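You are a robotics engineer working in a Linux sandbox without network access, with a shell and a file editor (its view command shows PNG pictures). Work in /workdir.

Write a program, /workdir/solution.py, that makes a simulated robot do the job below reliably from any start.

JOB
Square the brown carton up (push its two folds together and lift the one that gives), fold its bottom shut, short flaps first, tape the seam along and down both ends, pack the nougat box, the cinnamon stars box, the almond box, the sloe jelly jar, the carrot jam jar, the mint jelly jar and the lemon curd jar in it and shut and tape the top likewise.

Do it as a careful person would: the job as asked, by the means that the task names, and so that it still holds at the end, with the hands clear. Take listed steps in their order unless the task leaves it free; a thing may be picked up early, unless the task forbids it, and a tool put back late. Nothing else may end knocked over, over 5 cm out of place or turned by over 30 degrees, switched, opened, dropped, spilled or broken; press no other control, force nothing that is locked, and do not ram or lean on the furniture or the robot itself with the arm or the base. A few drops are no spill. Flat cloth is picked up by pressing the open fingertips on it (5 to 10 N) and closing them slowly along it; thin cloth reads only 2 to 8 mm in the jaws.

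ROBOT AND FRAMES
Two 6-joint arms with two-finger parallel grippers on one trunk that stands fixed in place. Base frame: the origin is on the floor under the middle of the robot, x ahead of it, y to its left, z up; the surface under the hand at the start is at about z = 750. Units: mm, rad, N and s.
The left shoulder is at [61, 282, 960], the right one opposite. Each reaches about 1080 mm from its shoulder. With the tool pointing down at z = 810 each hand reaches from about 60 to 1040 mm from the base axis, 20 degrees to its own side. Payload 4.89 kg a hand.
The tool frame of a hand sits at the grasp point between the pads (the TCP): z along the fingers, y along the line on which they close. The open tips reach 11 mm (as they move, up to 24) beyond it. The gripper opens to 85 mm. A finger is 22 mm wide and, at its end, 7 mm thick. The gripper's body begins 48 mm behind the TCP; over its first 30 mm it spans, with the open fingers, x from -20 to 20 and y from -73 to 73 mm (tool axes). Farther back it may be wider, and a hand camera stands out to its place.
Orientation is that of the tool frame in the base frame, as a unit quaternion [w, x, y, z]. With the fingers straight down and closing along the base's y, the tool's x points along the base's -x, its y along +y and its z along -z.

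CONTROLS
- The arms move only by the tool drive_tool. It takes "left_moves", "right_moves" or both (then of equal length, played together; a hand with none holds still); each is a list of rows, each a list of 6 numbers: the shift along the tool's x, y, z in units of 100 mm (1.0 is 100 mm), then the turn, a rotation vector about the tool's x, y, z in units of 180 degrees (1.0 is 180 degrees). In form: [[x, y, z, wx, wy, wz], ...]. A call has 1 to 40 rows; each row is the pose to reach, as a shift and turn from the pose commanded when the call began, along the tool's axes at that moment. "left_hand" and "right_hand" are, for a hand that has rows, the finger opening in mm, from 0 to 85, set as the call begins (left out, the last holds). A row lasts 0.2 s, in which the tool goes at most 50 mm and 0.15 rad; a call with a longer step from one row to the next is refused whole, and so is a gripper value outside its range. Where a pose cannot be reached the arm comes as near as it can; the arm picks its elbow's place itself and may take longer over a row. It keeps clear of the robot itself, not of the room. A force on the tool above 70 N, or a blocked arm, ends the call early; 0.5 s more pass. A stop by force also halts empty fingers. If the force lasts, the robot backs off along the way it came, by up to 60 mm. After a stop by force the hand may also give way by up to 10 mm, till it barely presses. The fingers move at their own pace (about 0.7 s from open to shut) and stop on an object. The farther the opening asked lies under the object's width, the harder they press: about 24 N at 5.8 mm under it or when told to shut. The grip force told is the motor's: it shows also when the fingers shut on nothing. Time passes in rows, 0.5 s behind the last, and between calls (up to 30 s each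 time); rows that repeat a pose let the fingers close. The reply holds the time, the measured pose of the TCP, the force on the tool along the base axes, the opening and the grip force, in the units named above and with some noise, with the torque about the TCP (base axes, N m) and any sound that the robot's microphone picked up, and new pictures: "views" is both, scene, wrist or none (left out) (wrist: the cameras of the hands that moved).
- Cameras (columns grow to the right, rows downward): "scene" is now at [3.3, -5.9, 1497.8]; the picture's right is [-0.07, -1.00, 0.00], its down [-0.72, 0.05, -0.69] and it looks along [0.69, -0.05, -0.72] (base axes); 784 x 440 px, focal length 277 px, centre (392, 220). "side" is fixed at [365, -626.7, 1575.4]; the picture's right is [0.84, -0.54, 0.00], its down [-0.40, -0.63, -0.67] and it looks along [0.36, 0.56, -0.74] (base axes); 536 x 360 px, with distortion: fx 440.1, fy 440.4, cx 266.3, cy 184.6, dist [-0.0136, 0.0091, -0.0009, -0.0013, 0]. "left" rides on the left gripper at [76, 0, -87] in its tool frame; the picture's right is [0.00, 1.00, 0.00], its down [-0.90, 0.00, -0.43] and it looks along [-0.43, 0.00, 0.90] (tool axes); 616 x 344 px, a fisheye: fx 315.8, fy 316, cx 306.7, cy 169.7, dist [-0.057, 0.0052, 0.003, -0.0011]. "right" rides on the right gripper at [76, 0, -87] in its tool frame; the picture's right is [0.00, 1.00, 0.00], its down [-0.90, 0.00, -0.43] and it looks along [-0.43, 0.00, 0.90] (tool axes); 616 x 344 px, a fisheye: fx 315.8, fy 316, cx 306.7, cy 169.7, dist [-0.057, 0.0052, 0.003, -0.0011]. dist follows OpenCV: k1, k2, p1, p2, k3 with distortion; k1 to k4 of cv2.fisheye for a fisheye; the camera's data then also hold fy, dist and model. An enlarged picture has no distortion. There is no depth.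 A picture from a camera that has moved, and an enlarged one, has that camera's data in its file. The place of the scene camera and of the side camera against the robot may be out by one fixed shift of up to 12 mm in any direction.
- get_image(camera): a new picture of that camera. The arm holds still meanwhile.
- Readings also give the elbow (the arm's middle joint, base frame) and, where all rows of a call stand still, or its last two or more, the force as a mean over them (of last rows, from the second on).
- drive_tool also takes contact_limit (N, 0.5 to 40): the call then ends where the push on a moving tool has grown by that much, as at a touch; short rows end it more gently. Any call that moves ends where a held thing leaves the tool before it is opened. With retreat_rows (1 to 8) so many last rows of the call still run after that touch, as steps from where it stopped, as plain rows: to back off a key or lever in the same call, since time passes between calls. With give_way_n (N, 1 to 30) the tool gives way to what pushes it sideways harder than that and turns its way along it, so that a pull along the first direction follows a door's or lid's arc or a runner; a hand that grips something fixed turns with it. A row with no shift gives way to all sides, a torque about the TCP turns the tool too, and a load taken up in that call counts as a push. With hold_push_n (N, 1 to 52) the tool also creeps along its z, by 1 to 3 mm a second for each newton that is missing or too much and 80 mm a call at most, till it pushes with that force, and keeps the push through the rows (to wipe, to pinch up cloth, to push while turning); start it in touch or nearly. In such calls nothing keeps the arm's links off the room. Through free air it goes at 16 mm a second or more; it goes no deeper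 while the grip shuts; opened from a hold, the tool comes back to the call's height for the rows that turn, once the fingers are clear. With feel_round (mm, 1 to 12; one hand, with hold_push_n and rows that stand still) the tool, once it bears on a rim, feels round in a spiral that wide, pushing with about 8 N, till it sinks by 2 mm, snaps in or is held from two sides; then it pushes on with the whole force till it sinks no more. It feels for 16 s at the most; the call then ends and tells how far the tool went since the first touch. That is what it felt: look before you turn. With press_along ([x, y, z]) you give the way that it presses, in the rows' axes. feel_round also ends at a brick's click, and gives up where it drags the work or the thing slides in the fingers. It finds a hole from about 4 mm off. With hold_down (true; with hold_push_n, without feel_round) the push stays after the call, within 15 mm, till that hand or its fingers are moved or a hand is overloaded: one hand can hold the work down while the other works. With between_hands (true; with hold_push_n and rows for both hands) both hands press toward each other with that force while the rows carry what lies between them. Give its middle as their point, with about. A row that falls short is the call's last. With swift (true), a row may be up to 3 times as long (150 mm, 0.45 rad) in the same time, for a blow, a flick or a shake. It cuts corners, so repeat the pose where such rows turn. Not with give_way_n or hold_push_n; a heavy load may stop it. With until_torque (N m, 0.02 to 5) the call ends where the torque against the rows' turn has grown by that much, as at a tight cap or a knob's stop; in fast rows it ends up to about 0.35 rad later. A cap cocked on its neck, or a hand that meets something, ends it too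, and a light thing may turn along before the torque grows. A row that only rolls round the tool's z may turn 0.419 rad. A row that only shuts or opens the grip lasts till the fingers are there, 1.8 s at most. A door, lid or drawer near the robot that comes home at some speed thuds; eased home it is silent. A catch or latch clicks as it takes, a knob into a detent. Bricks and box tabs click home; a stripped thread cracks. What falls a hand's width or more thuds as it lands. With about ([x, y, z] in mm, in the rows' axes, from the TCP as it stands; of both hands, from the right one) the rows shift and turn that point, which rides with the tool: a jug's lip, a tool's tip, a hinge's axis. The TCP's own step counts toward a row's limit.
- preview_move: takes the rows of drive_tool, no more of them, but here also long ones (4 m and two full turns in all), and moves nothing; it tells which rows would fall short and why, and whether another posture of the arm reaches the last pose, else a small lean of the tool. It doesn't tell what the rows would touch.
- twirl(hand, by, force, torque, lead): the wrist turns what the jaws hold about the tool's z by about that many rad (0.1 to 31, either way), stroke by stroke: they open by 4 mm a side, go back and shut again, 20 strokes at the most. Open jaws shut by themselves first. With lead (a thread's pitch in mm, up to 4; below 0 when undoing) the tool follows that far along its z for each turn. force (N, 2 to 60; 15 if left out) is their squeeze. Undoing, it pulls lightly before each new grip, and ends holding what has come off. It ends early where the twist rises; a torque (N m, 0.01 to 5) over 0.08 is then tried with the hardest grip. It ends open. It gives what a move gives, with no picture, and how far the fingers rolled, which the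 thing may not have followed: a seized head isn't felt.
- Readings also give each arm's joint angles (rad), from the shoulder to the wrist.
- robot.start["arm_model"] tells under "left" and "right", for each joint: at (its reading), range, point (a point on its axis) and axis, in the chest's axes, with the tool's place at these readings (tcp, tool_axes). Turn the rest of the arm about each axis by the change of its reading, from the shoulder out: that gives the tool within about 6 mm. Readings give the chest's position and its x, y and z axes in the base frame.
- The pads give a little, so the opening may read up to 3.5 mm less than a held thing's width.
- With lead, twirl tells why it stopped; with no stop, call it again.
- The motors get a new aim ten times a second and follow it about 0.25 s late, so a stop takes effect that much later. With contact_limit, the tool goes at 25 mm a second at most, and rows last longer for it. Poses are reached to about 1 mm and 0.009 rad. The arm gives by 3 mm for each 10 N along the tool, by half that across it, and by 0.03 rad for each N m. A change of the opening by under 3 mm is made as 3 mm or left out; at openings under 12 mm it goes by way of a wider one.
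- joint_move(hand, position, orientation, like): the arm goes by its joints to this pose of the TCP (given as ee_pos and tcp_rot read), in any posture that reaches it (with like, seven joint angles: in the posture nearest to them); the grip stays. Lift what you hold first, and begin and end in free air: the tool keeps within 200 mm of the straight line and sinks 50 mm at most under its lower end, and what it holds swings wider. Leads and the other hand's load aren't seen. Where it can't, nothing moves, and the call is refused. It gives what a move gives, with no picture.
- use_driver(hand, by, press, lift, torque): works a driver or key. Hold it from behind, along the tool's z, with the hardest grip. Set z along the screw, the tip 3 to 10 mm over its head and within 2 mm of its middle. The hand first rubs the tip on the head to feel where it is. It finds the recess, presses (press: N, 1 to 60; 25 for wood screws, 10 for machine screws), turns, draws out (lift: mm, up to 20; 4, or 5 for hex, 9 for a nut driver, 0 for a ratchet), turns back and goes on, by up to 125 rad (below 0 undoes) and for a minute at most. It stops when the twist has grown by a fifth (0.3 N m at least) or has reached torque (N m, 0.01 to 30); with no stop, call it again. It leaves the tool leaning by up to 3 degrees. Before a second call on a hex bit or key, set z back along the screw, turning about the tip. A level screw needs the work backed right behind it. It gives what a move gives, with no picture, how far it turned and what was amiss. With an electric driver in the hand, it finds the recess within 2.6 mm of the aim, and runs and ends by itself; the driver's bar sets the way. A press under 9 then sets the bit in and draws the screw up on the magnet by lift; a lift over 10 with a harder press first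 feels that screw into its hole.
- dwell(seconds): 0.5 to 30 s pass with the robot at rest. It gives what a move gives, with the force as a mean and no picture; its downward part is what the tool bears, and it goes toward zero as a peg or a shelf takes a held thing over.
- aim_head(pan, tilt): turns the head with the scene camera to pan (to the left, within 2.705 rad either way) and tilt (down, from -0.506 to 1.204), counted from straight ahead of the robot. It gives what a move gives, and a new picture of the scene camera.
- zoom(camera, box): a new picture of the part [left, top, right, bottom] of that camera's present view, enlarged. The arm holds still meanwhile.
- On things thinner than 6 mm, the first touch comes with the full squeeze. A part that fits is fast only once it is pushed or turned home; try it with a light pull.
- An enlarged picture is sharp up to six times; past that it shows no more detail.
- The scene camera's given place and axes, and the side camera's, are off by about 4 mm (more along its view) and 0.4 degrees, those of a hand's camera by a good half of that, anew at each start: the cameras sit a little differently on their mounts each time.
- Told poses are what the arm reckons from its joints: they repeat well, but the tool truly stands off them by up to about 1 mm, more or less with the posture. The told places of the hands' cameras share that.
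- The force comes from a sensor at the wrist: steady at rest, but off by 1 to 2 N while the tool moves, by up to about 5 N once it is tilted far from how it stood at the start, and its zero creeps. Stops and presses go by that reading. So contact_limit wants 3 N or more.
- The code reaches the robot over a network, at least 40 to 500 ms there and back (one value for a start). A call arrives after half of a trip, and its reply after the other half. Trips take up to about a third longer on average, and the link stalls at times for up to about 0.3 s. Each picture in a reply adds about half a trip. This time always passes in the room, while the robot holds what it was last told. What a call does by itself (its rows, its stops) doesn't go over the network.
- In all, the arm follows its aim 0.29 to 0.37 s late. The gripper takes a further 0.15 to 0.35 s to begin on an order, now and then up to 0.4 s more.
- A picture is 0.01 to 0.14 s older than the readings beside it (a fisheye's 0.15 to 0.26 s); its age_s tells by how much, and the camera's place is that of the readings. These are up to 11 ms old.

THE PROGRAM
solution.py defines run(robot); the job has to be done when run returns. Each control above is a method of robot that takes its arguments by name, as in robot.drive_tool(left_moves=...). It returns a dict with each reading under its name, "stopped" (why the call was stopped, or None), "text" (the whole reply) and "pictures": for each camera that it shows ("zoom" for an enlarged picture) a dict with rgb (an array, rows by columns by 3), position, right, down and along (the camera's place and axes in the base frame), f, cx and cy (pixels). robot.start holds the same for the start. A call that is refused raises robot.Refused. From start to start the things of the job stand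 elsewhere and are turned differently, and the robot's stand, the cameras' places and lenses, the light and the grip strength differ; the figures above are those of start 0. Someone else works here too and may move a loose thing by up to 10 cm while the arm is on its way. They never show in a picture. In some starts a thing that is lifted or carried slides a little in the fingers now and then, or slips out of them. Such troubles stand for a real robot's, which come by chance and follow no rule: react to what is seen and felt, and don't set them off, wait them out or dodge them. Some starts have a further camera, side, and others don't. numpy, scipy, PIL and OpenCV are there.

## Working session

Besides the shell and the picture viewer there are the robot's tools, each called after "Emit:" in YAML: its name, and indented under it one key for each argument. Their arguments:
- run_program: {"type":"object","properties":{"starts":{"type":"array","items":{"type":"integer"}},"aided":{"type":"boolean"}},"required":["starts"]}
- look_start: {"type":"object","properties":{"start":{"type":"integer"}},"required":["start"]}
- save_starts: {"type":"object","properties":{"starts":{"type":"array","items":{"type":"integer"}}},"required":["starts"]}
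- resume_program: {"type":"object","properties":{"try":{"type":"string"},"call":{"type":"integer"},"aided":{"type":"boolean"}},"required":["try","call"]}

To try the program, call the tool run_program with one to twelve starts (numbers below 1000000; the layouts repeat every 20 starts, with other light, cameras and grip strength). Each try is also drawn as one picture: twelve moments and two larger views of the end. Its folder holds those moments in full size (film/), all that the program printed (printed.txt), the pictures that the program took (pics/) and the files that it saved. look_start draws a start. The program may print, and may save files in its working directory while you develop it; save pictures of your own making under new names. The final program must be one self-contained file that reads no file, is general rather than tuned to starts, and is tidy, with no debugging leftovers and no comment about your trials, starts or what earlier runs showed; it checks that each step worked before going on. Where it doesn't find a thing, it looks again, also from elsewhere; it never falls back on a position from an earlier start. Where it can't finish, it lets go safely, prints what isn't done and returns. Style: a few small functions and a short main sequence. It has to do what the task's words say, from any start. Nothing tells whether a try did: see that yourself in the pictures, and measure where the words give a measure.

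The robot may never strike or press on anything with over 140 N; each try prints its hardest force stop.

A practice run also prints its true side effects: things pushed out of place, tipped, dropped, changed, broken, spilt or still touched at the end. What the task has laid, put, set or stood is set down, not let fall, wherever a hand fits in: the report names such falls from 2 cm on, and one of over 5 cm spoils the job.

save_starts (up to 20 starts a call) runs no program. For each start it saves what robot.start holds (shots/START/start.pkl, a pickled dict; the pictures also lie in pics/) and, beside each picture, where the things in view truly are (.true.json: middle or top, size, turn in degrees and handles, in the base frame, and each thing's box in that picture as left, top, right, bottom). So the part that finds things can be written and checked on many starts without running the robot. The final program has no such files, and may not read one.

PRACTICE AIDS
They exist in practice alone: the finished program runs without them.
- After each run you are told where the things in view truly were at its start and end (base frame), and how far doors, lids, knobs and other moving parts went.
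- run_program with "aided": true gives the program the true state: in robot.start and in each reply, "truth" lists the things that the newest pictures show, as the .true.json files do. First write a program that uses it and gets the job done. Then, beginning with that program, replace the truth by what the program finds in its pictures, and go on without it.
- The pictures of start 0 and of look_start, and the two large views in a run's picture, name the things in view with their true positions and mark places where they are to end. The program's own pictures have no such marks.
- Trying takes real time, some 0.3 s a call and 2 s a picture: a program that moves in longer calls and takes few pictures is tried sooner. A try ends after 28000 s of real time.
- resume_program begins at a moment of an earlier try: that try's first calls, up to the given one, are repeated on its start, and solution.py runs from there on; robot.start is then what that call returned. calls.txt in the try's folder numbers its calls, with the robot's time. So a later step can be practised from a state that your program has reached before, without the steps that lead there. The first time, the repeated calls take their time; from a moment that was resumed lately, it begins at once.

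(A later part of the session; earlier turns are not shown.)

```bash
cd /workdir; cat n/shut.py
```

```text
# ---------------------------------------------------------------- folding and taping

def fold_short_flaps(arms, top):
    """Fold both short flaps; the open right hand ends holding the two down."""
    def on_flap(angle, radius, gap):
        return radius * sin(angle) - gap * cos(angle), radius * cos(angle) + gap * sin(angle)

    def far(angle, radius, gap=0):
        inward, up = on_flap(angle, radius, 2 + gap)
        across = np.interp(angle, [30, 70], [0, -33])
        return top @ shift(64.5 - inward, across, up - 4.5) @ turn('x', 8) @ turn('z', 90) @ DOWN @ tip(85)

    def near(angle, radius, gap=0):
        inward, up = on_flap(angle, radius, 2 + gap + 11 * abs(cos(angle + 35)))
        return top @ shift(inward - 107, 5, up - 6) @ turn('y', -35) @ DOWN @ tip()

    angles = (0, 15, 30, 45, 58, 70, 82, 92, 99, 99)
    arms.move([near(0, 110, 20), near(0, 75, 20), near(0, 50, 20), near(0, 48, 8)]
              + [near(min(98, 1.12 * a), 48) for a in angles],
              [far(0, 110, 22), far(0, 80, 22), far(0, 58, 22), far(0, 58, 8)]
              + [far(a, np.interp(a, [45, 90], [58, 64])) for a in angles], grip={'left': 0, 'right': 85})
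    arms.move([top @ shift(-95, 5, 98) @ turn('y', -35) @ DOWN @ tip(), from_side('left', top, 150, 100)])


def from_side(hand, top, out, up, lean=45):
    """A shut hand leaning in over a long side, its tips that far out from the seam and up from the top."""
    side = SIDE[hand]
    return top @ shift(0, out * side, up) @ turn('x', -lean * side) @ turn('z', -90 * side) @ DOWN @ tip()


def fold_long_flaps(arms, top):
    """Crease the long flaps one after the other; let go, they keep the short ones down."""
    arc = ((145, 95), (138, 50), (120, 48), (103, 58), (87, 67), (73, 72), (63, 70), (53, 64), (44, 56), (37, 45),
           (32, 32), (29, 19), (28, 10), (28, 5))
    arms.move([from_side('left', top, *point) for point in (*arc, (28, 0), (28, 0))])
    arms.press_down('left', 20)
    arms.move(right=[arms.moved('right', z=50), arms.moved('right', z=105)])
    arms.move(right=[from_side('right', top, *point) for point in (*arc, (28, 5))], grip={'right': 0})
    arms.move(*([from_side(hand, top, *point) for point in ((45, 30), (70, 55), (110, 110))] for hand in HANDS))


def fold_shut(arms, eyes):
    right, _, left, _ = eyes.state[2]
    held_down, sprung_up = (right, 95, left, 95), (right, 0, left, 0)
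    if not eyes.find_carton(*eyes.flaps(sprung_up, CREASED)):
        return
    fold_short_flaps(arms, eyes.top())
    require(eyes.find_carton(*eyes.flaps(held_down, sprung_up)), 'the short flaps did not fold')
    fold_long_flaps(arms, eyes.top())
    require(eyes.find_carton(*eyes.flaps(CREASED, sprung_up)), 'the long flaps did not fold')


def hold_seam(arms, top):
    """The left hand's two fingertips press both long flaps down near the robot's end."""
    arms.move([top @ shift(-60, 0, up) @ turn('y', -40) @ DOWN @ tip(56) for up in (92, 52, 39, 29, 19, 11, 5, 3, 3)],
              grip={'left': 56})
    arms.press_down('left', 20)


def hold_behind(arms, top):
    """The left hand gets out of the gun's way and holds the carton down behind it."""
    arms.move([top @ shift(-25, 10, 35) @ inv(top) @ arms.aim['left'],
               top @ shift(-55, 105, 45) @ turn('z', -45) @ turn('y', -42) @ DOWN @ tip(),
               from_side('left', top @ shift(70), 71, 39)], grip={'left': 0})
    arms.move([from_side('left', top @ shift(80), 16, up) for up in (25, 17, 11, 7, 3, 2, 2)])
    arms.press_down('left', 22)


# From the middle of the tape roll's upper face to the roller, and from the roller to the hand on the handle.
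ROLLER, GUN_GRASP = shift(103.6, -59.6, -24), shift(-194, 33.3, 1) @ turn('y', -45) @ DOWN


def roller_at(top, along, up, lean, aside=0):
    """The hand's pose that holds the gun over the seam with its roller there."""
    return top @ shift(along, aside, up) @ turn('y', lean) @ turn('x', 90) @ GUN_GRASP


def take_gun(arms, eyes):
    for _ in range(4):
        look = eyes.things[GUN] @ shift(-30, -10, 130) @ DOWN
        arms.move(right=[*unwound(arms.aim['right'], shift(z=70) @ look), look], grip={'right': 44})
        if eyes.confirm(GUN, 'right'):
            break
    grasp = eyes.things[GUN] @ ROLLER @ GUN_GRASP
    arms.move(right=[grasp @ shift(z=-back) for back in (85, 70)])
    arms.close_in('right', grasp, 60)
    arms.grip(right=0)
    require(18 < arms.width('right') < 26, 'the fingers missed the handle of the gun')
    arms.carrying = {'right'}
    eyes.borrowed.setdefault(GUN, eyes.things[GUN])
    arms.move(right=[shift(0, -40, 180) @ grasp, roller_at(eyes.top(), -30, 60, 52, -170)], step=40)


def gun_sits_straight(view):
    """The end of the handle fills the hand's picture nearly to the top, unless the gun has tipped in the fingers."""
    rays = np.array([(x, y, 30) for x in range(-3, 4) for y in (-13.5, -13, -12.5)])
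    return view.coloured(view.eye + rays @ view.axes, (-15, 25, 0.2, 3)).mean() > 0.4


def put_gun_back(arms, eyes):
    grasp = eyes.borrowed[GUN] @ ROLLER @ GUN_GRASP
    arms.move(right=[roller_at(eyes.top(), -30, 60, 52, -170), shift(0, -40, 180) @ grasp]
              + [shift(z=z) @ grasp for z in (90, 60, 40, 25, 10, 3, 0)])
    arms.carrying, eyes.things[GUN] = set(), eyes.borrowed.pop(GUN)
    arms.grip(right=44)
    arms.move(right=[grasp @ shift(z=-40), shift(-40, 0, 170) @ grasp])


def bear_on(arms, pose, normal, depth, give):
    """Press the roller on a face. pose(depth) aims that far behind it; the depth that is right comes back."""
    free = arms.force('right') @ normal
    for _ in range(5):
        arms.move(right=[pose(depth)] * 2, step=8)
        missing = 6.5 - (arms.force('right') @ normal - free)
        depth += give * missing
        if abs(missing) < 2:
            return depth
    raise Failed('the roller found no hold on the carton')


def roll_tape(arms, top):
    """Roll the tape up the far wall, along the seam and down the near wall, and cut it there."""
    def roll(*points):
        arms.move(right=[roller_at(top, *point) for point in points])

    ahead, upward = top[:3, 0], top[:3, 2]
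    roll((130, 60, 60, -90), (140, 10, 85), (132, -48, 96), (132, -48, 96))
    far = 121 - bear_on(arms, lambda depth: roller_at(top, 121 - depth, -48, 96), ahead, 11, 1.5)
    roll(*((far, up, 96) for up in (-37, -26, -15, -5)))
    roll((far + 3, 2, 92), (far + 8, 10, 86), (far + 5, 16, 79), (far - 3, 17, 71), *[(far - 12, 17, 62)] * 2)
    up = 12 - bear_on(arms, lambda depth: roller_at(top, far - 12, 12 - depth, 62), upward, 5, 0.8)
    roll(*((along, up, 62) for along in (88, 74, 58, 42, 28)))
    hold_behind(arms, top)
    edge = far - 220
    corner = ((5, -3.5), (-1, -3), (-6, 1), (-12, 4), (-17, 1), (-19, -6), (-18, -14), (-18, -14))
    roll(*zip(np.linspace(16, edge + 14, 8), np.linspace(up, up - 3.5, 8), np.linspace(60, 35, 8)),
         *((edge + a, up + b, 35) for a, b in corner))
    near = edge - 12 + bear_on(arms, lambda depth: roller_at(top, edge - 12 + depth, -6, 35), -ahead, 8, 0.9)
    arms.heard = ''
    roll(*((near, -down, 35) for down in (14, 24, 34, 43, 50)), *((near + 1, -50, lean) for lean in (40, 45, 49, 52, 52)))
    if 'snap' not in arms.heard:
        roll(*((near + 3, -50, lean) for lean in (55, 58, 58)))
    roll((near - 12, -50, 52), (near - 30, -40, 52))


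def taped(view, top, places):
    """Whether the tape's deep colour shows on both sides of the seam at all these places (along, up)."""
    points = np.array([[(x, y, z, 1) for y in (-9, 9, -50, 50)] for x, z in places]) @ top.T
    depth = abs(view.tint(points[..., :3]))
    return (depth[:, :2].min(axis=1) - depth[:, 2:].min(axis=1) > 0.25).all()


def check_tape(arms, eyes):
    eyes.find_carton(*eyes.flaps(SHUT, CREASED))
    top = eyes.top()
    require(taped(eyes.scene(), top, [(x, 0) for x in range(-98, 99, 14)] + [(-109, -14), (-109, -32)]),
            'the tape does not lie all along the seam and down the near end')
    behind = top @ shift(120, 20, 90) @ turn('z', -150) @ DOWN
    arms.move([shift(-60, 120, 40) @ behind, behind])
    view = eyes.hand('left')
    arms.park('left')
    require(taped(view, top, [(109, -14), (109, -30)]), 'the tape does not go down the far end')


def tape_shut(arms, eyes):
    take_gun(arms, eyes)
    for _ in range(2):
        if gun_sits_straight(eyes.hand('right')):
            break
        put_gun_back(arms, eyes)
        take_gun(arms, eyes)
    try:
        eyes.find_carton(*eyes.flaps(CREASED, SHUT))
        hold_seam(arms, eyes.top())
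        roll_tape(arms, eyes.top())
    finally:
        if arms.carrying:
            arms.move([arms.moved('left', z=12), arms.moved('left', 0, 60, 70), arms.moved('left', -60, 190, 150)],
                      [arms.aim['right'], arms.moved('right', 10, -120, 45)])
            put_gun_back(arms, eyes)
    check_tape(arms, eyes)
```

```bash
cd /workdir; cat n/open.py n/main.py n/spy.py
```

```text
# ---------------------------------------------------------------- squaring up

def work_spot(eyes):
    """Where the carton is to stand: where it lay, and well within the reach of both hands."""
    return shift(max(eyes.home[0, 3] - 50, 530), max(eyes.home[1, 3] - 20, 0), BOARD)


def blocks(eyes, but=None):
    """What stands in the hands' way, each as its top's middle and half its sides: loose things, and the leaflet behind."""
    return [(top, (31, 17) if name in BOXES else (25, 25) if name in JARS else (52, 52))
            for name, top in eyes.things.items() if name != but] + [(eyes.home @ shift(350, 0, 250), (100, 900))]


def room(pose, opening, others):
    """How far the hand stays from the nearest of the blocks."""
    finger = opening / 2 + 10
    corners = ((11, finger, 20), (-11, finger, 20), (14, finger + 18, -30), (-14, finger + 18, -30),
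               (14, 73, -80), (-14, 73, -80), (-58, 14, -85), (-58, 14, -126), (89, 17, -81), (101, 17, -106))
    points = pose @ np.array([(x, y * side, z, 1) for x, y, z in corners for side in (1, 0, -1) if side or abs(x) > 14]).T
    return min((np.abs(p[:2].T) - half).clip(p[2:3].T).max(axis=1).min() for top, half in others for p in [inv(top) @ points])


def square_up(arms, eyes):
    """Push the two folds together and lift the right one, till the walls have been at right angles."""
    def right_fold():
        return eyes.carton @ shift(y=-105 - 72.5 * cos(eyes.angle))

    def lifter(angle, squeeze, most=0):
        lean = np.interp(angle, [8, 25, 50, 90], [0, 15, 25, 38])
        y = 145 * cos(min(max(angle, most), 55)) - 145 * cos(angle) - 2 * sin(angle) + squeeze
        z = max(12, 4 + 145 * sin(angle)) + 2 * (angle > 60)
        return right_fold() @ shift(-20, y, z) @ turn('x', -lean) @ turn('z', 90) @ DOWN @ shift(11, 0, -14)

    def pusher(angle, squeeze, along, pitch):
        lean = np.interp(angle, [55, 90], [0, 25])
        z = 0.69 * lean + 7 * abs(sin(pitch)) - 2
        y = 145 * cos(min(angle, 55)) + 210 + (4 * sin(angle) if angle < 70 else (4 - z * cos(angle)) / sin(angle))
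        return (right_fold() @ shift(along, y - squeeze, 4 + z) @ turn('x', -lean) @ turn('y', pitch)
                @ turn('z', -90) @ DOWN @ shift(11, 0, -24))

    def both(angle, squeeze, up=0):
        return shift(z=up) @ pusher(angle, squeeze, *way), shift(z=up) @ lifter(angle, squeeze)

    way = max(((-20, 0), (-36, -20), (10, 0), (36, 20)), key=lambda way: min(8, room(pusher(2, -4, *way), 0, blocks(eyes))))
    for _ in range(3):
        arms.move(*both(eyes.angle, -4, 110), grip={'left': 0, 'right': 0})
        expected = eyes.carton
        eyes.find_carton(FLAT, TUBE)
        if apart(eyes.carton, expected) < 8:
            break
    if eyes.angle > 30:
        return
    angles = np.maximum(eyes.angle, [3.7, 4.3, 5, 6, 7, 8, 10, 12, 14, 17, 21, 25, 30, *np.linspace(36, 92, 11), 92])
    squeezes = np.interp(angles, [0, 6, 14, 30], [12.5, 10, 5, 0])
    try:
        arms.move(*zip(*(both(eyes.angle, -4, up) for up in (55, 25, 8, 2, 0)),
                       *(both(eyes.angle, part * squeezes[0]) for part in (0, 0.4, 0.75, 1, 1))))
        arms.move(*zip(*map(both, angles, squeezes)))
        arms.move(right=[lifter(angle, -2 * k, 92) for k, angle in enumerate(range(85, 30, -7))])
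    finally:
        arms.move([arms.moved('left', 0, 4), arms.moved('left', -20, 20, 90)],
                  [arms.moved('right', 0, -15), arms.moved('right', -20, -25, 80)])
    eyes.carton = eyes.carton @ shift(y=-40)
    eyes.find_carton(TUBE, FLAT)
    require(eyes.angle > 25, 'the carton did not open')


def stand_up(arms, eyes):
    """Take the lying tube by its short bottom flaps, crease it square and stand it bottom up."""
    def pinch(hand, frame, angle, back=0, rise=0):
        side, along = SIDE[hand], {'left': 2, 'right': -14}[hand] + rise
        return (frame @ shift(-103 - back, 105 * side) @ turn('x', 90 - angle) @ shift(0, 2 * side, along)
                @ turn('y', 0.55 * back - 45) @ DOWN)

    def both(steps):
        return [[pinch(hand, *step) for step in steps] for hand in HANDS]

    if not eyes.find_carton(TUBE, STANDING):
        return
    angle, spot = eyes.angle, work_spot(eyes)
    tube = eyes.carton @ shift(z=4 + 72.5 * sin(angle))
    left, right = both([(tube, angle, *way) for way in ((42, 25), (40, 10), (40, 10), (26, 6), (12, 2), (0, 0))])
    arms.move([shift(left[-1][0, 3] - 60, left[-1][1, 3] + 70, 930) @ turn('z', -45) @ turn('y', -30) @ DOWN] + left,
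              [shift(right[-1][0, 3] - 55, right[-1][1, 3] - 50, 930) @ turn('y', -25) @ turn('z', 45) @ DOWN] + right,
              grip={'left': 38, 'right': 38})
    arms.grip(left=0, right=0)
    require(all(1.5 < arms.width(hand) < 8 for hand in HANDS), 'the fingers missed a flap')
    arms.carrying = set(HANDS)
    place = shift(-30, 0, 121) @ spot
    above = shift(z=28) @ place
    steps = [(blend(tube, above, min(1, k / 8)) @ turn('y', 7.5 * max(0, k - 2)), angle + (90 - angle) * k / 14) for k in range(1, 15)]
    steps += [(above @ turn('z', (90 - a) / 2) @ turn('y', 90), a) for a in [135] * 7 + [90]]
    arms.move(*both(steps + [(shift(z=z) @ place @ turn('y', 90), 90) for z in (18, 12)]))
    arms.move(*both([(shift(z=z) @ place @ turn('y', 90), 90) for z in (8, 4, 0, -3)]), contact_limit=4)
    arms.carrying = set()
    arms.grip(right=44)
    held = inv(place) @ arms.aim['left']
    swing = [blend(place, shift(z=121) @ spot, min(1, k / 6)) @ turn('z', 90 * k / 11) @ held for k in range(12)]
    clear, wait = arms.moved('right', -20, -40, 90), spot @ shift(60, -190, 308) @ turn('x', 20) @ turn('z', 90) @ DOWN
    arms.move(swing, [blend(clear, wait, k / 11) for k in range(12)])
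    arms.grip(left=50)
    arms.move([arms.moved('left', 0, 20, 60), arms.moved('left', -20, 110, 80)])
    eyes.carton = spot
    require(eyes.find_carton(STANDING, TUBE) and abs(eyes.angle - 90) < 15, 'the carton does not stand square')


# ---------------------------------------------------------------- the job

def let_go(arms):
    """Set down what the hands carry, open them and take them out of the way."""
    carrying, arms.carrying = arms.carrying, set()
    if carrying:
        arms.move(**{hand: arms.moved(hand, z=BOARD + 30 - arms.aim[hand][2, 3]) for hand in carrying}, contact_limit=5)
    arms.grip(**{hand: min(85, arms.width(hand) + 10) for hand in HANDS})
    with suppress(Failed):
        arms.move(*(arms.aim[hand] @ shift(z=-30) for hand in HANDS))
    arms.park(*HANDS)


def park(arms, eyes):
    arms.park(*HANDS)


STEPS = (('set the cameras', calibrate), ('find the things', survey),
         ('square the carton up', square_up), ('stand it bottom up', stand_up),
         ('fold the bottom shut', fold_shut), ('tape the bottom', tape_shut),
         ('turn the carton over', turn_over), ('open the top', spread_long_flaps),
         *((f'pack the {name}', partial(pack, name=name)) for name in (*BOXES, *JARS)), ('clear the carton', park),
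         ('fold the top shut', fold_shut), ('tape the top', tape_shut), ('take the hands away', park))


def worked(step, arms, eyes):
    """Try a step up to three times, with the hands freed after each failure."""
    for _ in range(3):
        try:
            step(arms, eyes)
            return True
        except (Failed, arms.robot.Refused) as trouble:
            print('Trouble:', trouble)
            with suppress(Failed, arms.robot.Refused):
                let_go(arms)
    return False


def run(robot):
    arms = Arms(robot)
    eyes = Eyes(arms)
    for done, (_, step) in enumerate(STEPS):
        if not worked(step, arms, eyes):
            print('Not done:', '; '.join(task for task, _ in STEPS[done:]))
            return
    print('The carton is packed and taped.')


# ---- dev only
import sys, time, pickle
KN = {}; LAST = {}
def V(*a): return np.array(a, float)
def r1(a): return ' '.join('%.1f' % x for x in np.ravel(a))
class Spy:
    def __init__(s, robot): s.r, s.start, s.Refused, s.n, s.t = robot, robot.start, robot.Refused, 0, 0; s.P = {}; s.note(robot.start)
    def note(s, reply):
        T = reply.get('truth') or []
        for t in T['things'] if isinstance(T, dict) else T:
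            n = t['name']; KN[n] = t
            if n.endswith(('jar', 'box', 'gun')):
                o = LAST.setdefault(n, t)
                if norm(V(*o['centre']) - t['centre']) > 2.5 or abs(o['tilt'] - t['tilt']) > 2:
                    print(f"   #{s.n} ~ {n} {o['centre']} -> {t['centre']} yaw {t['yaw']} tilt {t['tilt']}"); LAST[n] = t
    def __getattr__(s, name):
        def f(**k):
            l = getattr(s.r, name)(**k); s.n += 1; s.t = l.get('time', s.t)
            if name == 'drive_tool':
                odd = [re.sub('the force on the tool changed by as much.*', 'TOUCH', x)[:200] for x in l['text'].split('\n') if not x.startswith(('stops so far', 'left_', 'right_', 'time', 'chest', 'head', 'left joints', 'right joints'))]
                print(f'  #{s.n} t{s.t:.0f}', *[f"{h[0].upper()}{len(k[h + '_moves'])} [{r1(l[h + '_ee_pos'])}] F[{r1(l[h + '_ft_force'])}] w{l[h + '_gripper_width']} g{l[h + '_grasp_force']}" for h in HANDS if h + '_moves' in k], odd or '')
            s.note(l); s.P.update({h: (l[h + '_ee_pos'], l[h + '_tcp_rot'], l[h + '_gripper_width']) for h in HANDS if h + '_ee_pos' in l})
            for cam, pic in (l.get('pictures') or {}).items():
                pickle.dump(dict(tag=STEP[0], cam=cam, pic=pic, known=dict(KN), n=s.n, offset=STEP[1] and dict(STEP[1].offset, scene=STEP[1].correction), hand={h: s.P.get(h) for h in HANDS}), open('k%03d.pkl' % s.n, 'wb'))
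            return l
        return f
STEP = ['', None]
def true_carton(state):
    K = KN
    if state[0] == 'lying':
        a = K.get('brown carton left wall', K.get('brown carton right wall'))['now']; t = K['brown carton inside']; yaw = t['yaw'] + 90
        c = shift(*t['top']) @ turn('z', yaw) @ shift(42, -72.5 * cos(a)); return V(c[0, 3], c[1, 3], yaw, a)
    t = K['brown carton']; psi = (t['yaw'] + 90) % 180 - 90
    a = 90 if state[0] == 'upright' else 180 - K['brown carton back wall']['now']
    c = shift(*t['centre']) @ turn('z', psi) @ shift(72.5 * cos(a), 72.5 * sin(a) + 2); return V(c[0, 3], c[1, 3], psi, a)
_fc, _fit_carton, _fit_top, _fit, _worked, _run, _taped = Eyes.find_carton, fit_carton, fit_top, fit, worked, run, taped
SC = []
def fit(*a):
    r = _fit(*a); SC.append(r[1]); return r
def fit_carton(*a):
    r = _fit_carton(*a); QS.append('%.0f' % (100 * r[1])); return r
QS = []
def find_carton(s, *states):
    QS.clear()
    try: r = _fc(s, *states)
    except Failed: print('   carton NOT FOUND', QS); raise
    mine = V(*s.carton[:2, 3], yaw_of(s.carton), s.angle)
    try: err = r1(mine - true_carton(s.state))
    except Exception: err = '-'
    flaps = ' '.join(f"{''.join(w[0] for w in n.replace('back', 'K').split()[2:4])}{t['now']:.0f}" for n, t in KN.items() if 'flap' in n and abs(t['now']) > 3)
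    print(f'   carton {r} {s.state[0]} {s.state[2]} [{r1(mine)}] err [{err}] q{"/".join(QS)} | {flaps}')
    return r
Eyes.find_carton = find_carton
def fit_top(view, name, *a):
    r = _fit_top(view, name, *a); err = ''
    C = [t for n, t in KN.items() if n.endswith(name[-3:]) and (name in JARS or name in n)]
    if r is not None and C:
        t = min(C, key=lambda t: norm(r[:2, 3] - t['centre'][:2])); P = shift(*t['centre']) @ turn('z', t['yaw'])
        err = r1(r[:2, 3] - (P @ shift(38.4, 9.1) if name == GUN else P)[:2, 3]) + ('' if name in JARS else ' y%.1f' % ((yaw_of(r) - t['yaw'] + 90) % 180 - 90)) + (' ' + t['name'][:5] if name in JARS else '')
    print(f"   top {name[:6]} {'wrist' if 'model' in view.camera else 'scene'} q{100 * SC[-1]:.0f}", None if r is None else f'[{r1(r[:3, 3])}] err [{err}]')
    return r
def taped(view, top, places):
    depth = abs(view.tint((np.array([[(x, y, z, 1) for y in (-9, 9, -50, 50)] for x, z in places]) @ top.T)[..., :3]))
    r = _taped(view, top, places); print('   taped', r, ' '.join('%.2f' % v for v in depth[:, :2].min(axis=1) - depth[:, 2:].min(axis=1))); return r
_gss = gun_sits_straight
def gun_sits_straight(view):
    r = _gss(view); print('   gun straight', r, KN['red tape gun']['yaw'], KN['red tape gun']['tilt']); return r
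def worked(step, arms, eyes):
    STEP[:] = [n for n, s in STEPS if s is step][0], eyes
    print(f'== {STEP[0]} #{arms.robot.n} t{arms.robot.t:.0f} w{time.time() - T0:.0f}')
    r = _worked(step, arms, eyes)
    if step is calibrate: print('   offsets', *[f'{k} [{r1(v)}]' for k, v in eyes.offset.items()], r1(eyes.correction[:3, 3]), 'yaw %.2f' % yaw_of(eyes.correction))
    return r
def run(robot):
    global T0
    T0 = time.time(); sys.stdout = open('log.txt', 'w', buffering=1)
    _run(Spy(robot)); print(f'END w{time.time() - T0:.0f}')
```

```bash
cd /workdir; cat n/see.py n/eyes.py
```

```text
# ---------------------------------------------------------------- pictures

class View:
    """A picture with its camera, and the direction and strength of its edges."""

    def __init__(self, picture, correction=np.eye(4)):
        self.camera = picture
        self.eye = (correction @ [*picture['position'], 1])[:3]
        self.axes = np.array([picture[axis] for axis in ('right', 'down', 'along')]) @ correction[:3, :3].T
        self.logs = np.log(cv2.GaussianBlur(picture['rgb'].astype(np.float32), (0, 0), 0.9) + 12)
        bright = self.logs.mean(axis=2, keepdims=True)
        channels = np.dstack([bright, 1.5 * (self.logs - bright)])
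        slope = cv2.Sobel(channels, -1, 1, 0) / 8 + 1j * cv2.Sobel(channels, -1, 0, 1) / 8
        doubled = (slope ** 2).sum(axis=2)
        nearby = cv2.dilate(np.abs(doubled), np.ones((5, 5)))
        doubled /= nearby + 0.04 * np.sqrt(nearby) + 1e-9
        self.edges = np.dstack([doubled.real, doubled.imag]).astype(np.float32)
        self.fisheye = picture.get('model') == 'fisheye'

    def pixels(self, points):
        """Where points are in the picture, as column + 1j * row."""
        camera = self.camera
        x, y, z = np.moveaxis((points - self.eye) @ self.axes.T, -1, 0)
        scale = 1 / np.maximum(z, 1)
        if self.fisheye:
            off_axis = np.hypot(x, y) + 1e-9
            angle = np.arctan2(off_axis, z).clip(max=1.5)
            scale = angle * np.polyval([*camera['dist'][::-1], 1], angle ** 2) / off_axis
        return camera['cx'] + camera['f'] * x * scale + 1j * (camera['cy'] + camera.get('fy', camera['f']) * y * scale)

    def read(self, image, pixels):
        rows = np.pad(pixels.ravel(), (0, -pixels.size % 1024)).reshape(-1, 1024)
        values = cv2.remap(image, rows.real.astype(np.float32), rows.imag.astype(np.float32), cv2.INTER_LINEAR)
        return values.reshape(-1, image.shape[2])[:pixels.size].reshape(*pixels.shape, -1)

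    def tint(self, points):
        """How much redder (real part) and bluer (imaginary part) than green the points look."""
        return self.read(self.logs, self.pixels(points)) @ [1, -1 - 1j, 1j]

    def coloured(self, points, colour):
        hue, leeway, palest, deepest = colour
        tint = self.tint(points) * np.exp(-1j * np.radians(hue))
        return (abs(np.angle(tint, deg=True)) < leeway) & (abs(tint) > palest) & (abs(tint) < deepest)

    def agreement(self, points, ways, blur):
        """How plainly an edge runs through each point along its way; blur in mm."""
        pixels = self.pixels(points)
        way = (self.pixels(points + ways) - pixels) ** 2
        sigma = max(0.5, blur * self.camera['f'] / norm(points.reshape(-1, 3)[0] - self.eye))
        edges = self.read(cv2.GaussianBlur(self.edges, (0, 0), sigma), pixels)
        return -(edges[..., 0] * way.real + edges[..., 1] * way.imag) / (np.abs(way) + 1e-12)

    def frames(self, points):
        pixels, (height, width) = self.pixels(points), self.edges.shape[:2]
        return (abs(pixels.real / width - 0.5) < 0.49) & (abs(pixels.imag / height - 0.5) < 0.49)

    def shows(self, points, panels):
        """Which points are in the picture and behind none of the panels."""
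        u, v = panels[:, 1] - panels[:, 0], panels[:, -1] - panels[:, 0]
        to_panel = np.linalg.pinv(np.stack([u, v, np.cross(u, v)], axis=1))
        start, sight = (points - panels[:, :1]) @ to_panel, (self.eye - points) @ to_panel
        part = -start[..., 2] / (sight[..., 2] + 1e-15)
        hit = (start + part[..., None] * sight)[..., :2]
        hidden = ((part > 0.006) & (np.abs(hit - 0.5).max(axis=-1) < 0.5)).any(axis=0)
        return ~hidden & self.frames(points)


def dots(panels):
    """Points along the borders of panels, and the border's direction at each."""
    sides = np.roll(panels, -1, axis=-2) - panels
    count = 32 // panels.shape[-2]
    points = panels[..., None, :] + sides[..., None, :] * (np.arange(count)[:, None] + 0.5) / count
    ways = np.broadcast_to(sides[..., None, :] / 50, points.shape)
    return points.reshape(len(panels), -1, 3), ways.reshape(len(panels), -1, 3)


def fit(view, shape, guesses, spread, blur=5):
    """The values near the guesses for which shape's outline lies best on the picture's edges, and how well."""
    random = np.random.default_rng(0)
    best, spread = np.atleast_2d(guesses).astype(float), np.array(spread, float)
    for stage in range(10):
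        tries = best[np.arange(len(best) + 400) % len(best)]
        mixed = (tries - random.permutation(tries)) * 0.7 * (stage > 0)
        tries[len(best):] += (mixed + spread * random.uniform(-1, 1, tries.shape))[len(best):]
        panels = shape(tries)
        points, ways = dots(panels)
        shown = view.shows(points[0], panels[0])
        if shown.mean() < 0.3:
            return best[0], 0
        scores = view.agreement(points[:, shown], ways[:, shown], blur).mean(axis=1)
        best, spread, blur = tries[np.argsort(-scores)[:20]], spread * 0.65, blur * 0.78
    return best[0], scores.max()


def placed(values, local):
    """local moved and turned by each row of values: x, y, z and yaw come first there."""
    x, y, z, yaw = values.T[:4, :, None, None]
    ground = (local[..., 0] + 1j * local[..., 1]) * np.exp(1j * np.radians(yaw)) + x + 1j * y
    return np.stack([ground.real, ground.imag, local[..., 2] + z + 0 * ground.real], axis=-1)


def ring(radius):
    angles = np.arange(16) * 22.5
    return 1.01 * radius * np.c_[cos(angles), sin(angles), 0 * angles]


def oblong(length, width):
    corners = np.array([(-1, -1, 0), (1, -1, 0), (1, 1, 0), (-1, 1, 0), (-1, -1, 0)]) * [length / 2, width / 2, 0]
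    return np.concatenate([np.linspace(a, b, 4, endpoint=False) for a, b in zip(corners, corners[1:])])


def carton_panels(values, posture):
    """Walls and flaps. values: x, y, z under the middle, yaw, the walls' angle, and how far the right,
    far, left and near upper flaps are folded. posture: 'lying', 'bottom up' or 'upright'."""
    short = 72.5 * np.exp(1j * np.radians(values[:, 4:5]))
    start = np.array([-105, 105, 105, -105]) + np.array([-1, -1, 1, 1]) * short
    end = np.roll(start, -1, axis=1)
    out = -1j * (end - start) / abs(end - start)
    a, b, hinge = start + 2.8 * out, end + 2.8 * out, np.array([48, 44, 48, 44]) + 0 * out.real
    ground, up = [np.stack([a, b, b, a], -1)], [np.stack([-hinge, -hinge, hinge, hinge], -1)]
    a, b = a + 2j * out, b - 2j * out
    for sign, fold in ((1, values[:, 5:9]), (-1, 0))[:1 if posture == 'upright' else 2]:
        reach, rim = -75.5 * sin(fold) * out, hinge + 2 * abs(sin(fold))
        ground.append(np.stack([a, b, b + reach, a + reach], -1))
        up.append(sign * np.stack([rim, rim] + [rim + 75.5 * cos(fold)] * 2, -1))
    ground, up = np.hstack(ground), np.hstack(up)
    if posture == 'lying':
        return placed(values, np.stack([-up, -ground.real, ground.imag + short.imag[..., None] + 3], -1))
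    return placed(values, np.stack([ground.real, ground.imag, up + (50 if posture == 'upright' else 121.5)], -1))


def grid(middle, radius, step):
    steps = np.arange(-radius, radius + 1, step)
    x, y = (a.ravel() for a in np.meshgrid(steps, steps))
    return (np.c_[x, y, 0 * x] + middle)[np.hypot(x, y) <= radius]


# Colours: hue, its leeway, least and most depth.
RED, BLUE, WHITE, GOLD = (-12, 16, 0.6, 3), (127, 30, 0.3, 3), (-65, 30, 0, 0.4), (-75, 11, 0.7, 1.3)
CARD = (-67, 14, 0.25, 0.95)
FILLINGS = dict(zip(JARS, ((10, 50, 0.1, 0.6), (-55, 11, 0.8, 3), (-125, 25, 0.45, 3), (-88, 9, 0.7, 3))))
BOX, LID, HANDLE = oblong(62, 34), ring(22.3), np.array([-125, -26.3, -10])
# The tops of the loose things: outlines, points inside, their colour, height, and headings to try.
TOPS = {**{name: ([BOX], np.r_[0.78 * BOX, 0.35 * BOX], colour, 60, range(0, 180, 12))
           for name, colour in zip(BOXES, (RED, BLUE, WHITE))},
        **{name: ([LID], 0.7 * LID, GOLD, 64, [0]) for name in JARS},
        GUN: ([ring(55), ring(38), oblong(132, 21) + HANDLE], np.r_[ring(28), oblong(100, 6) + HANDLE], RED, 53,
              range(0, 360, 3))}


def fit_top(view, name, guesses, depth=0):
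    """The pose of a thing's top, or None if its outline is not there."""
    shape = partial(placed, local=np.array(TOPS[name][0]))
    values, score = fit(view, shape, guesses, [3, 3, depth, 4 * (name not in JARS)], 2.5)
    enough = 0.35 if TOPS[name][2] is WHITE else 0.32 if view.fisheye else 0.25
    return shift(*values[:3]) @ turn('z', values[3]) if score > enough else None


def refit_top(view, name, pose, within=12, depth=0):
    """A top close to where it was seen before; its colour may be lost in a glare."""
    spots = np.r_[pose[None, :3, 3], grid(pose[:3, 3], within, 3)]
    seen = fit_top(view, name, np.c_[spots, [yaw_of(pose)] * len(spots)], depth)
    return seen if seen is not None and apart(seen, pose) < within + depth + 4 else None


def find_top(view, name, spots):
    """A top above any of the spots on the board."""
    _, inside, colour, height, headings = TOPS[name]
    spots = spots + [0, 0, height]
    spots = spots[view.frames(spots) & (view.coloured(spots[:, None] + ring(10)[::4], colour).sum(axis=1) > 2)]
    if not len(spots):
        return None
    guesses = np.c_[np.repeat(spots, len(headings), axis=0), np.tile(headings, len(spots))]
    share = view.coloured(placed(guesses, inside[None]), colour).mean(axis=(1, 2))
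    return fit_top(view, name, guesses[share > share.max() - 0.1]) if share.max() > 0.7 else None


def name_jars(view, lids):
    """Tell the jars apart by what shows through the glass."""
    glass = np.array([(-24 * cos(a), 24 * sin(a), z) for a in range(-70, 71, 10) for z in range(-56, -21, 4)])
    shares = [[view.coloured(lid[:3, 3] + glass, FILLINGS[name]).mean() for lid in lids] for name in JARS]
    return {name: lids[k] for name, k in zip(JARS, linear_sum_assignment(np.sqrt(shares), maximize=True)[1])}


def fit_carton(view, posture, guess, within, turns):
    """The values of carton_panels near a guess, and how well they fit."""
    shape = partial(carton_panels, posture=posture)
    guesses = np.array([(*spot, guess[3] + a, *guess[4:]) for spot in grid(guess[:3], within, 10) for a in turns])
    brown = view.coloured(shape(guesses).mean(axis=2), CARD).mean(axis=1)
    values, _ = fit(view, shape, np.r_[[guess], guesses[np.argsort(-brown)[:3000]]], [7, 7, 0, 4, 8, 0, 0, 0, 0])
    return fit(view, shape, values, [2, 2, 0, 1, 1.5] + [3 * (posture != 'lying')] * 4, 2)


def camera_error(view, seen, true):
    """The turn and shift of a camera by which its lines of sight to two seen points meet the true ones."""
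    twist = turn('z', np.angle(complex(*(true[1] - true[0])[:2]) / complex(*(seen[1] - seen[0])[:2]), deg=True))
    eye, *seen = (twist[:3, :3] @ point for point in (view.eye, *seen))
    across = [np.eye(3) - np.outer(point - eye, point - eye) / norm(point - eye) ** 2 for point in seen]
    return shift(*np.linalg.solve(sum(across), sum(a @ (t - s) for a, t, s in zip(across, true, seen)))) @ twist


# ---------------------------------------------------------------- finding things

# How far the right, far, left and near upper flaps stand folded.
OPEN, SPREAD, CREASED, SHUT = (0, 0, 0, 0), (-35, 0, -35, 0), (45, 88, 50, 88), (90, 90, 90, 90)
# States of the carton: posture, the walls' angle, flaps.
FLAT, TUBE, STANDING = ('lying', 2, OPEN), ('lying', 35, OPEN), ('bottom up', 90, OPEN)


class Eyes:
    """The cameras, and where they last saw the carton and the loose things."""

    def __init__(self, arms):
        self.arms, self.robot = arms, arms.robot
        self.head = View(self.robot.start['pictures']['scene'])
        self.correction, self.offset = np.eye(4), {hand: np.zeros(3) for hand in HANDS}
        self.carton, self.state, self.angle = shift(600, 0, BOARD), FLAT, 0
        self.things, self.borrowed, self.home = {}, {}, None

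    def scene(self, half=190):
        """An enlarged picture round the carton, that many mm up and down from it."""
        middle, (height, width) = self.carton[:3, 3] + [0, 0, 90], self.head.edges.shape[:2]
        centre = self.head.pixels(middle)
        corner = half * self.head.camera['f'] / norm(middle - self.head.eye) * (width / height + 1j)
        box = [int(np.clip(part, 0, most)) for pixel in (centre - corner, centre + corner)
               for part, most in ((pixel.real, width), (pixel.imag, height))]
        return View(self.robot.zoom(camera='scene', box=box)['pictures']['zoom'], self.correction)

    def hand(self, hand):
        self.arms.settle(hand)
        picture = self.robot.get_image(camera=hand)['pictures'][hand]
        return View(picture, shift(*self.arms.pose(hand)[:3, :3] @ self.offset[hand]))

    def top(self):
        """The middle of the face that is to be shut, x along its seam."""
        return self.carton @ shift(z=100 if self.state[0] == 'upright' else 171)

    def flaps(self, *folds):
        return [(self.state[0], 90, fold) for fold in folds]

    def find_carton(self, *states):
        """Find the carton; true if it is in the first of the states, and not in one of the others."""
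        for half, within, turns in ((190, 60, range(-14, 15, 7)), (330, 240, range(-42, 43, 7))):
            view, place = self.scene(half), (*self.carton[:3, 3], yaw_of(self.carton))
            fits = [fit_carton(view, posture, (*place, angle, *folds), within, turns) for posture, angle, folds in states]
            best = np.argmax([score + 0.02 * (k == 0) for k, (_, score) in enumerate(fits)])
            values, score = fits[best]
            if score > 0.22:
                self.carton, self.state, self.angle = shift(*values[:3]) @ turn('z', values[3]), states[best], values[4]
                return best == 0
        raise Failed('the carton was not found')

    def seek(self, name, view):
        """Find a thing on the board in this view; failing that, in the views of a sweep."""
        spots = grid(self.home[:3, 3], 540, 4)
        spots = spots[abs(spots[:, 0] - self.home[0, 3]) < 215]
        for other in self.things.keys() - {name}:
            spots = spots[norm(spots[:, :2] - self.things[other][:2, 3], axis=1) > 55]
        for view in chain([view], self.sweep()):
            found = find_top(view, name, spots[norm(spots - view.eye, axis=1) < 400] if view.fisheye else spots)
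            if found is not None:
                self.things[name] = found
                return
        raise Failed(f'the {name} was not found')

    def sweep(self):
        self.arms.park(*HANDS)
        yield self.scene(330)
        for x, tilt in ((660, 0), (500, 0), (660, -35)):
            self.arms.move(*(shift(x, 280 * SIDE[hand], 1060) @ turn('y', tilt) @ DOWN for hand in HANDS))
            yield from map(self.hand, HANDS)

    def confirm(self, name, hand):
        """Look at a thing from close by; true if it still is where it was seen."""
        view = self.hand(hand)
        seen = refit_top(view, name, self.things[name])
        if seen is None:
            self.seek(name, view)
        else:
            self.things[name] = seen
        return seen is not None


def survey(arms, eyes):
    """Find the flat carton and all the loose things."""
    arms.park(*HANDS)
    eyes.find_carton(FLAT)
    view, eyes.things, eyes.home = eyes.scene(330), {}, eyes.carton
    for name in (GUN, *JARS, *BOXES):
        eyes.seek(name, view)
    eyes.things.update(name_jars(view, [eyes.things[name] for name in JARS]))


def calibrate(arms, eyes):
    """Each hand looks at a round thing from opposite sides, which shows where its camera and the thing truly are.
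    The scene camera is then set by those two things."""
    survey(arms, eyes)
    names = {'left': min(JARS, key=lambda name: apart(eyes.things[name], shift(450, 450, BOARD))), 'right': GUN}
    before, looks = [eyes.things[name] for name in names.values()], {hand: [] for hand in HANDS}
    for heading in (-90, 90):
        over = [shift(*top[:3, 3]) @ turn('z', heading * SIDE[hand]) @ DOWN @ shift(z=-110) for hand, top in zip(HANDS, before)]
        arms.move(*([shift(z=60) @ pose, pose] if heading < 0 else unwound(arms.aim[hand], pose) for hand, pose in zip(HANDS, over)),
                  grip={'left': 65, 'right': 65})
        for hand, top in zip(HANDS, before):
            seen = refit_top(eyes.hand(hand), names[hand], top, 27, 7)
            require(seen is not None, f'the {names[hand]} has been moved')
            looks[hand].append((seen[:3, 3], arms.pose(hand)[:3, :3]))
    arms.park(*HANDS)
    view = eyes.scene(330)
    after = [refit_top(view, name, eyes.things[name]) for name in names.values()]
    require(all(a is not None and apart(a, b) < 3 for a, b in zip(after, before)), 'a thing has been moved')
    true = [np.r_[(looks[hand][0][0] + looks[hand][1][0])[:2] / 2, top[2, 3]] for hand, top in zip(HANDS, before)]
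    for hand, place in zip(HANDS, true):
        eyes.offset[hand] = np.mean([(place - seen) @ axes for seen, axes in looks[hand]], axis=0)
    eyes.correction = camera_error(view, [top[:3, 3] for top in after], true)
```

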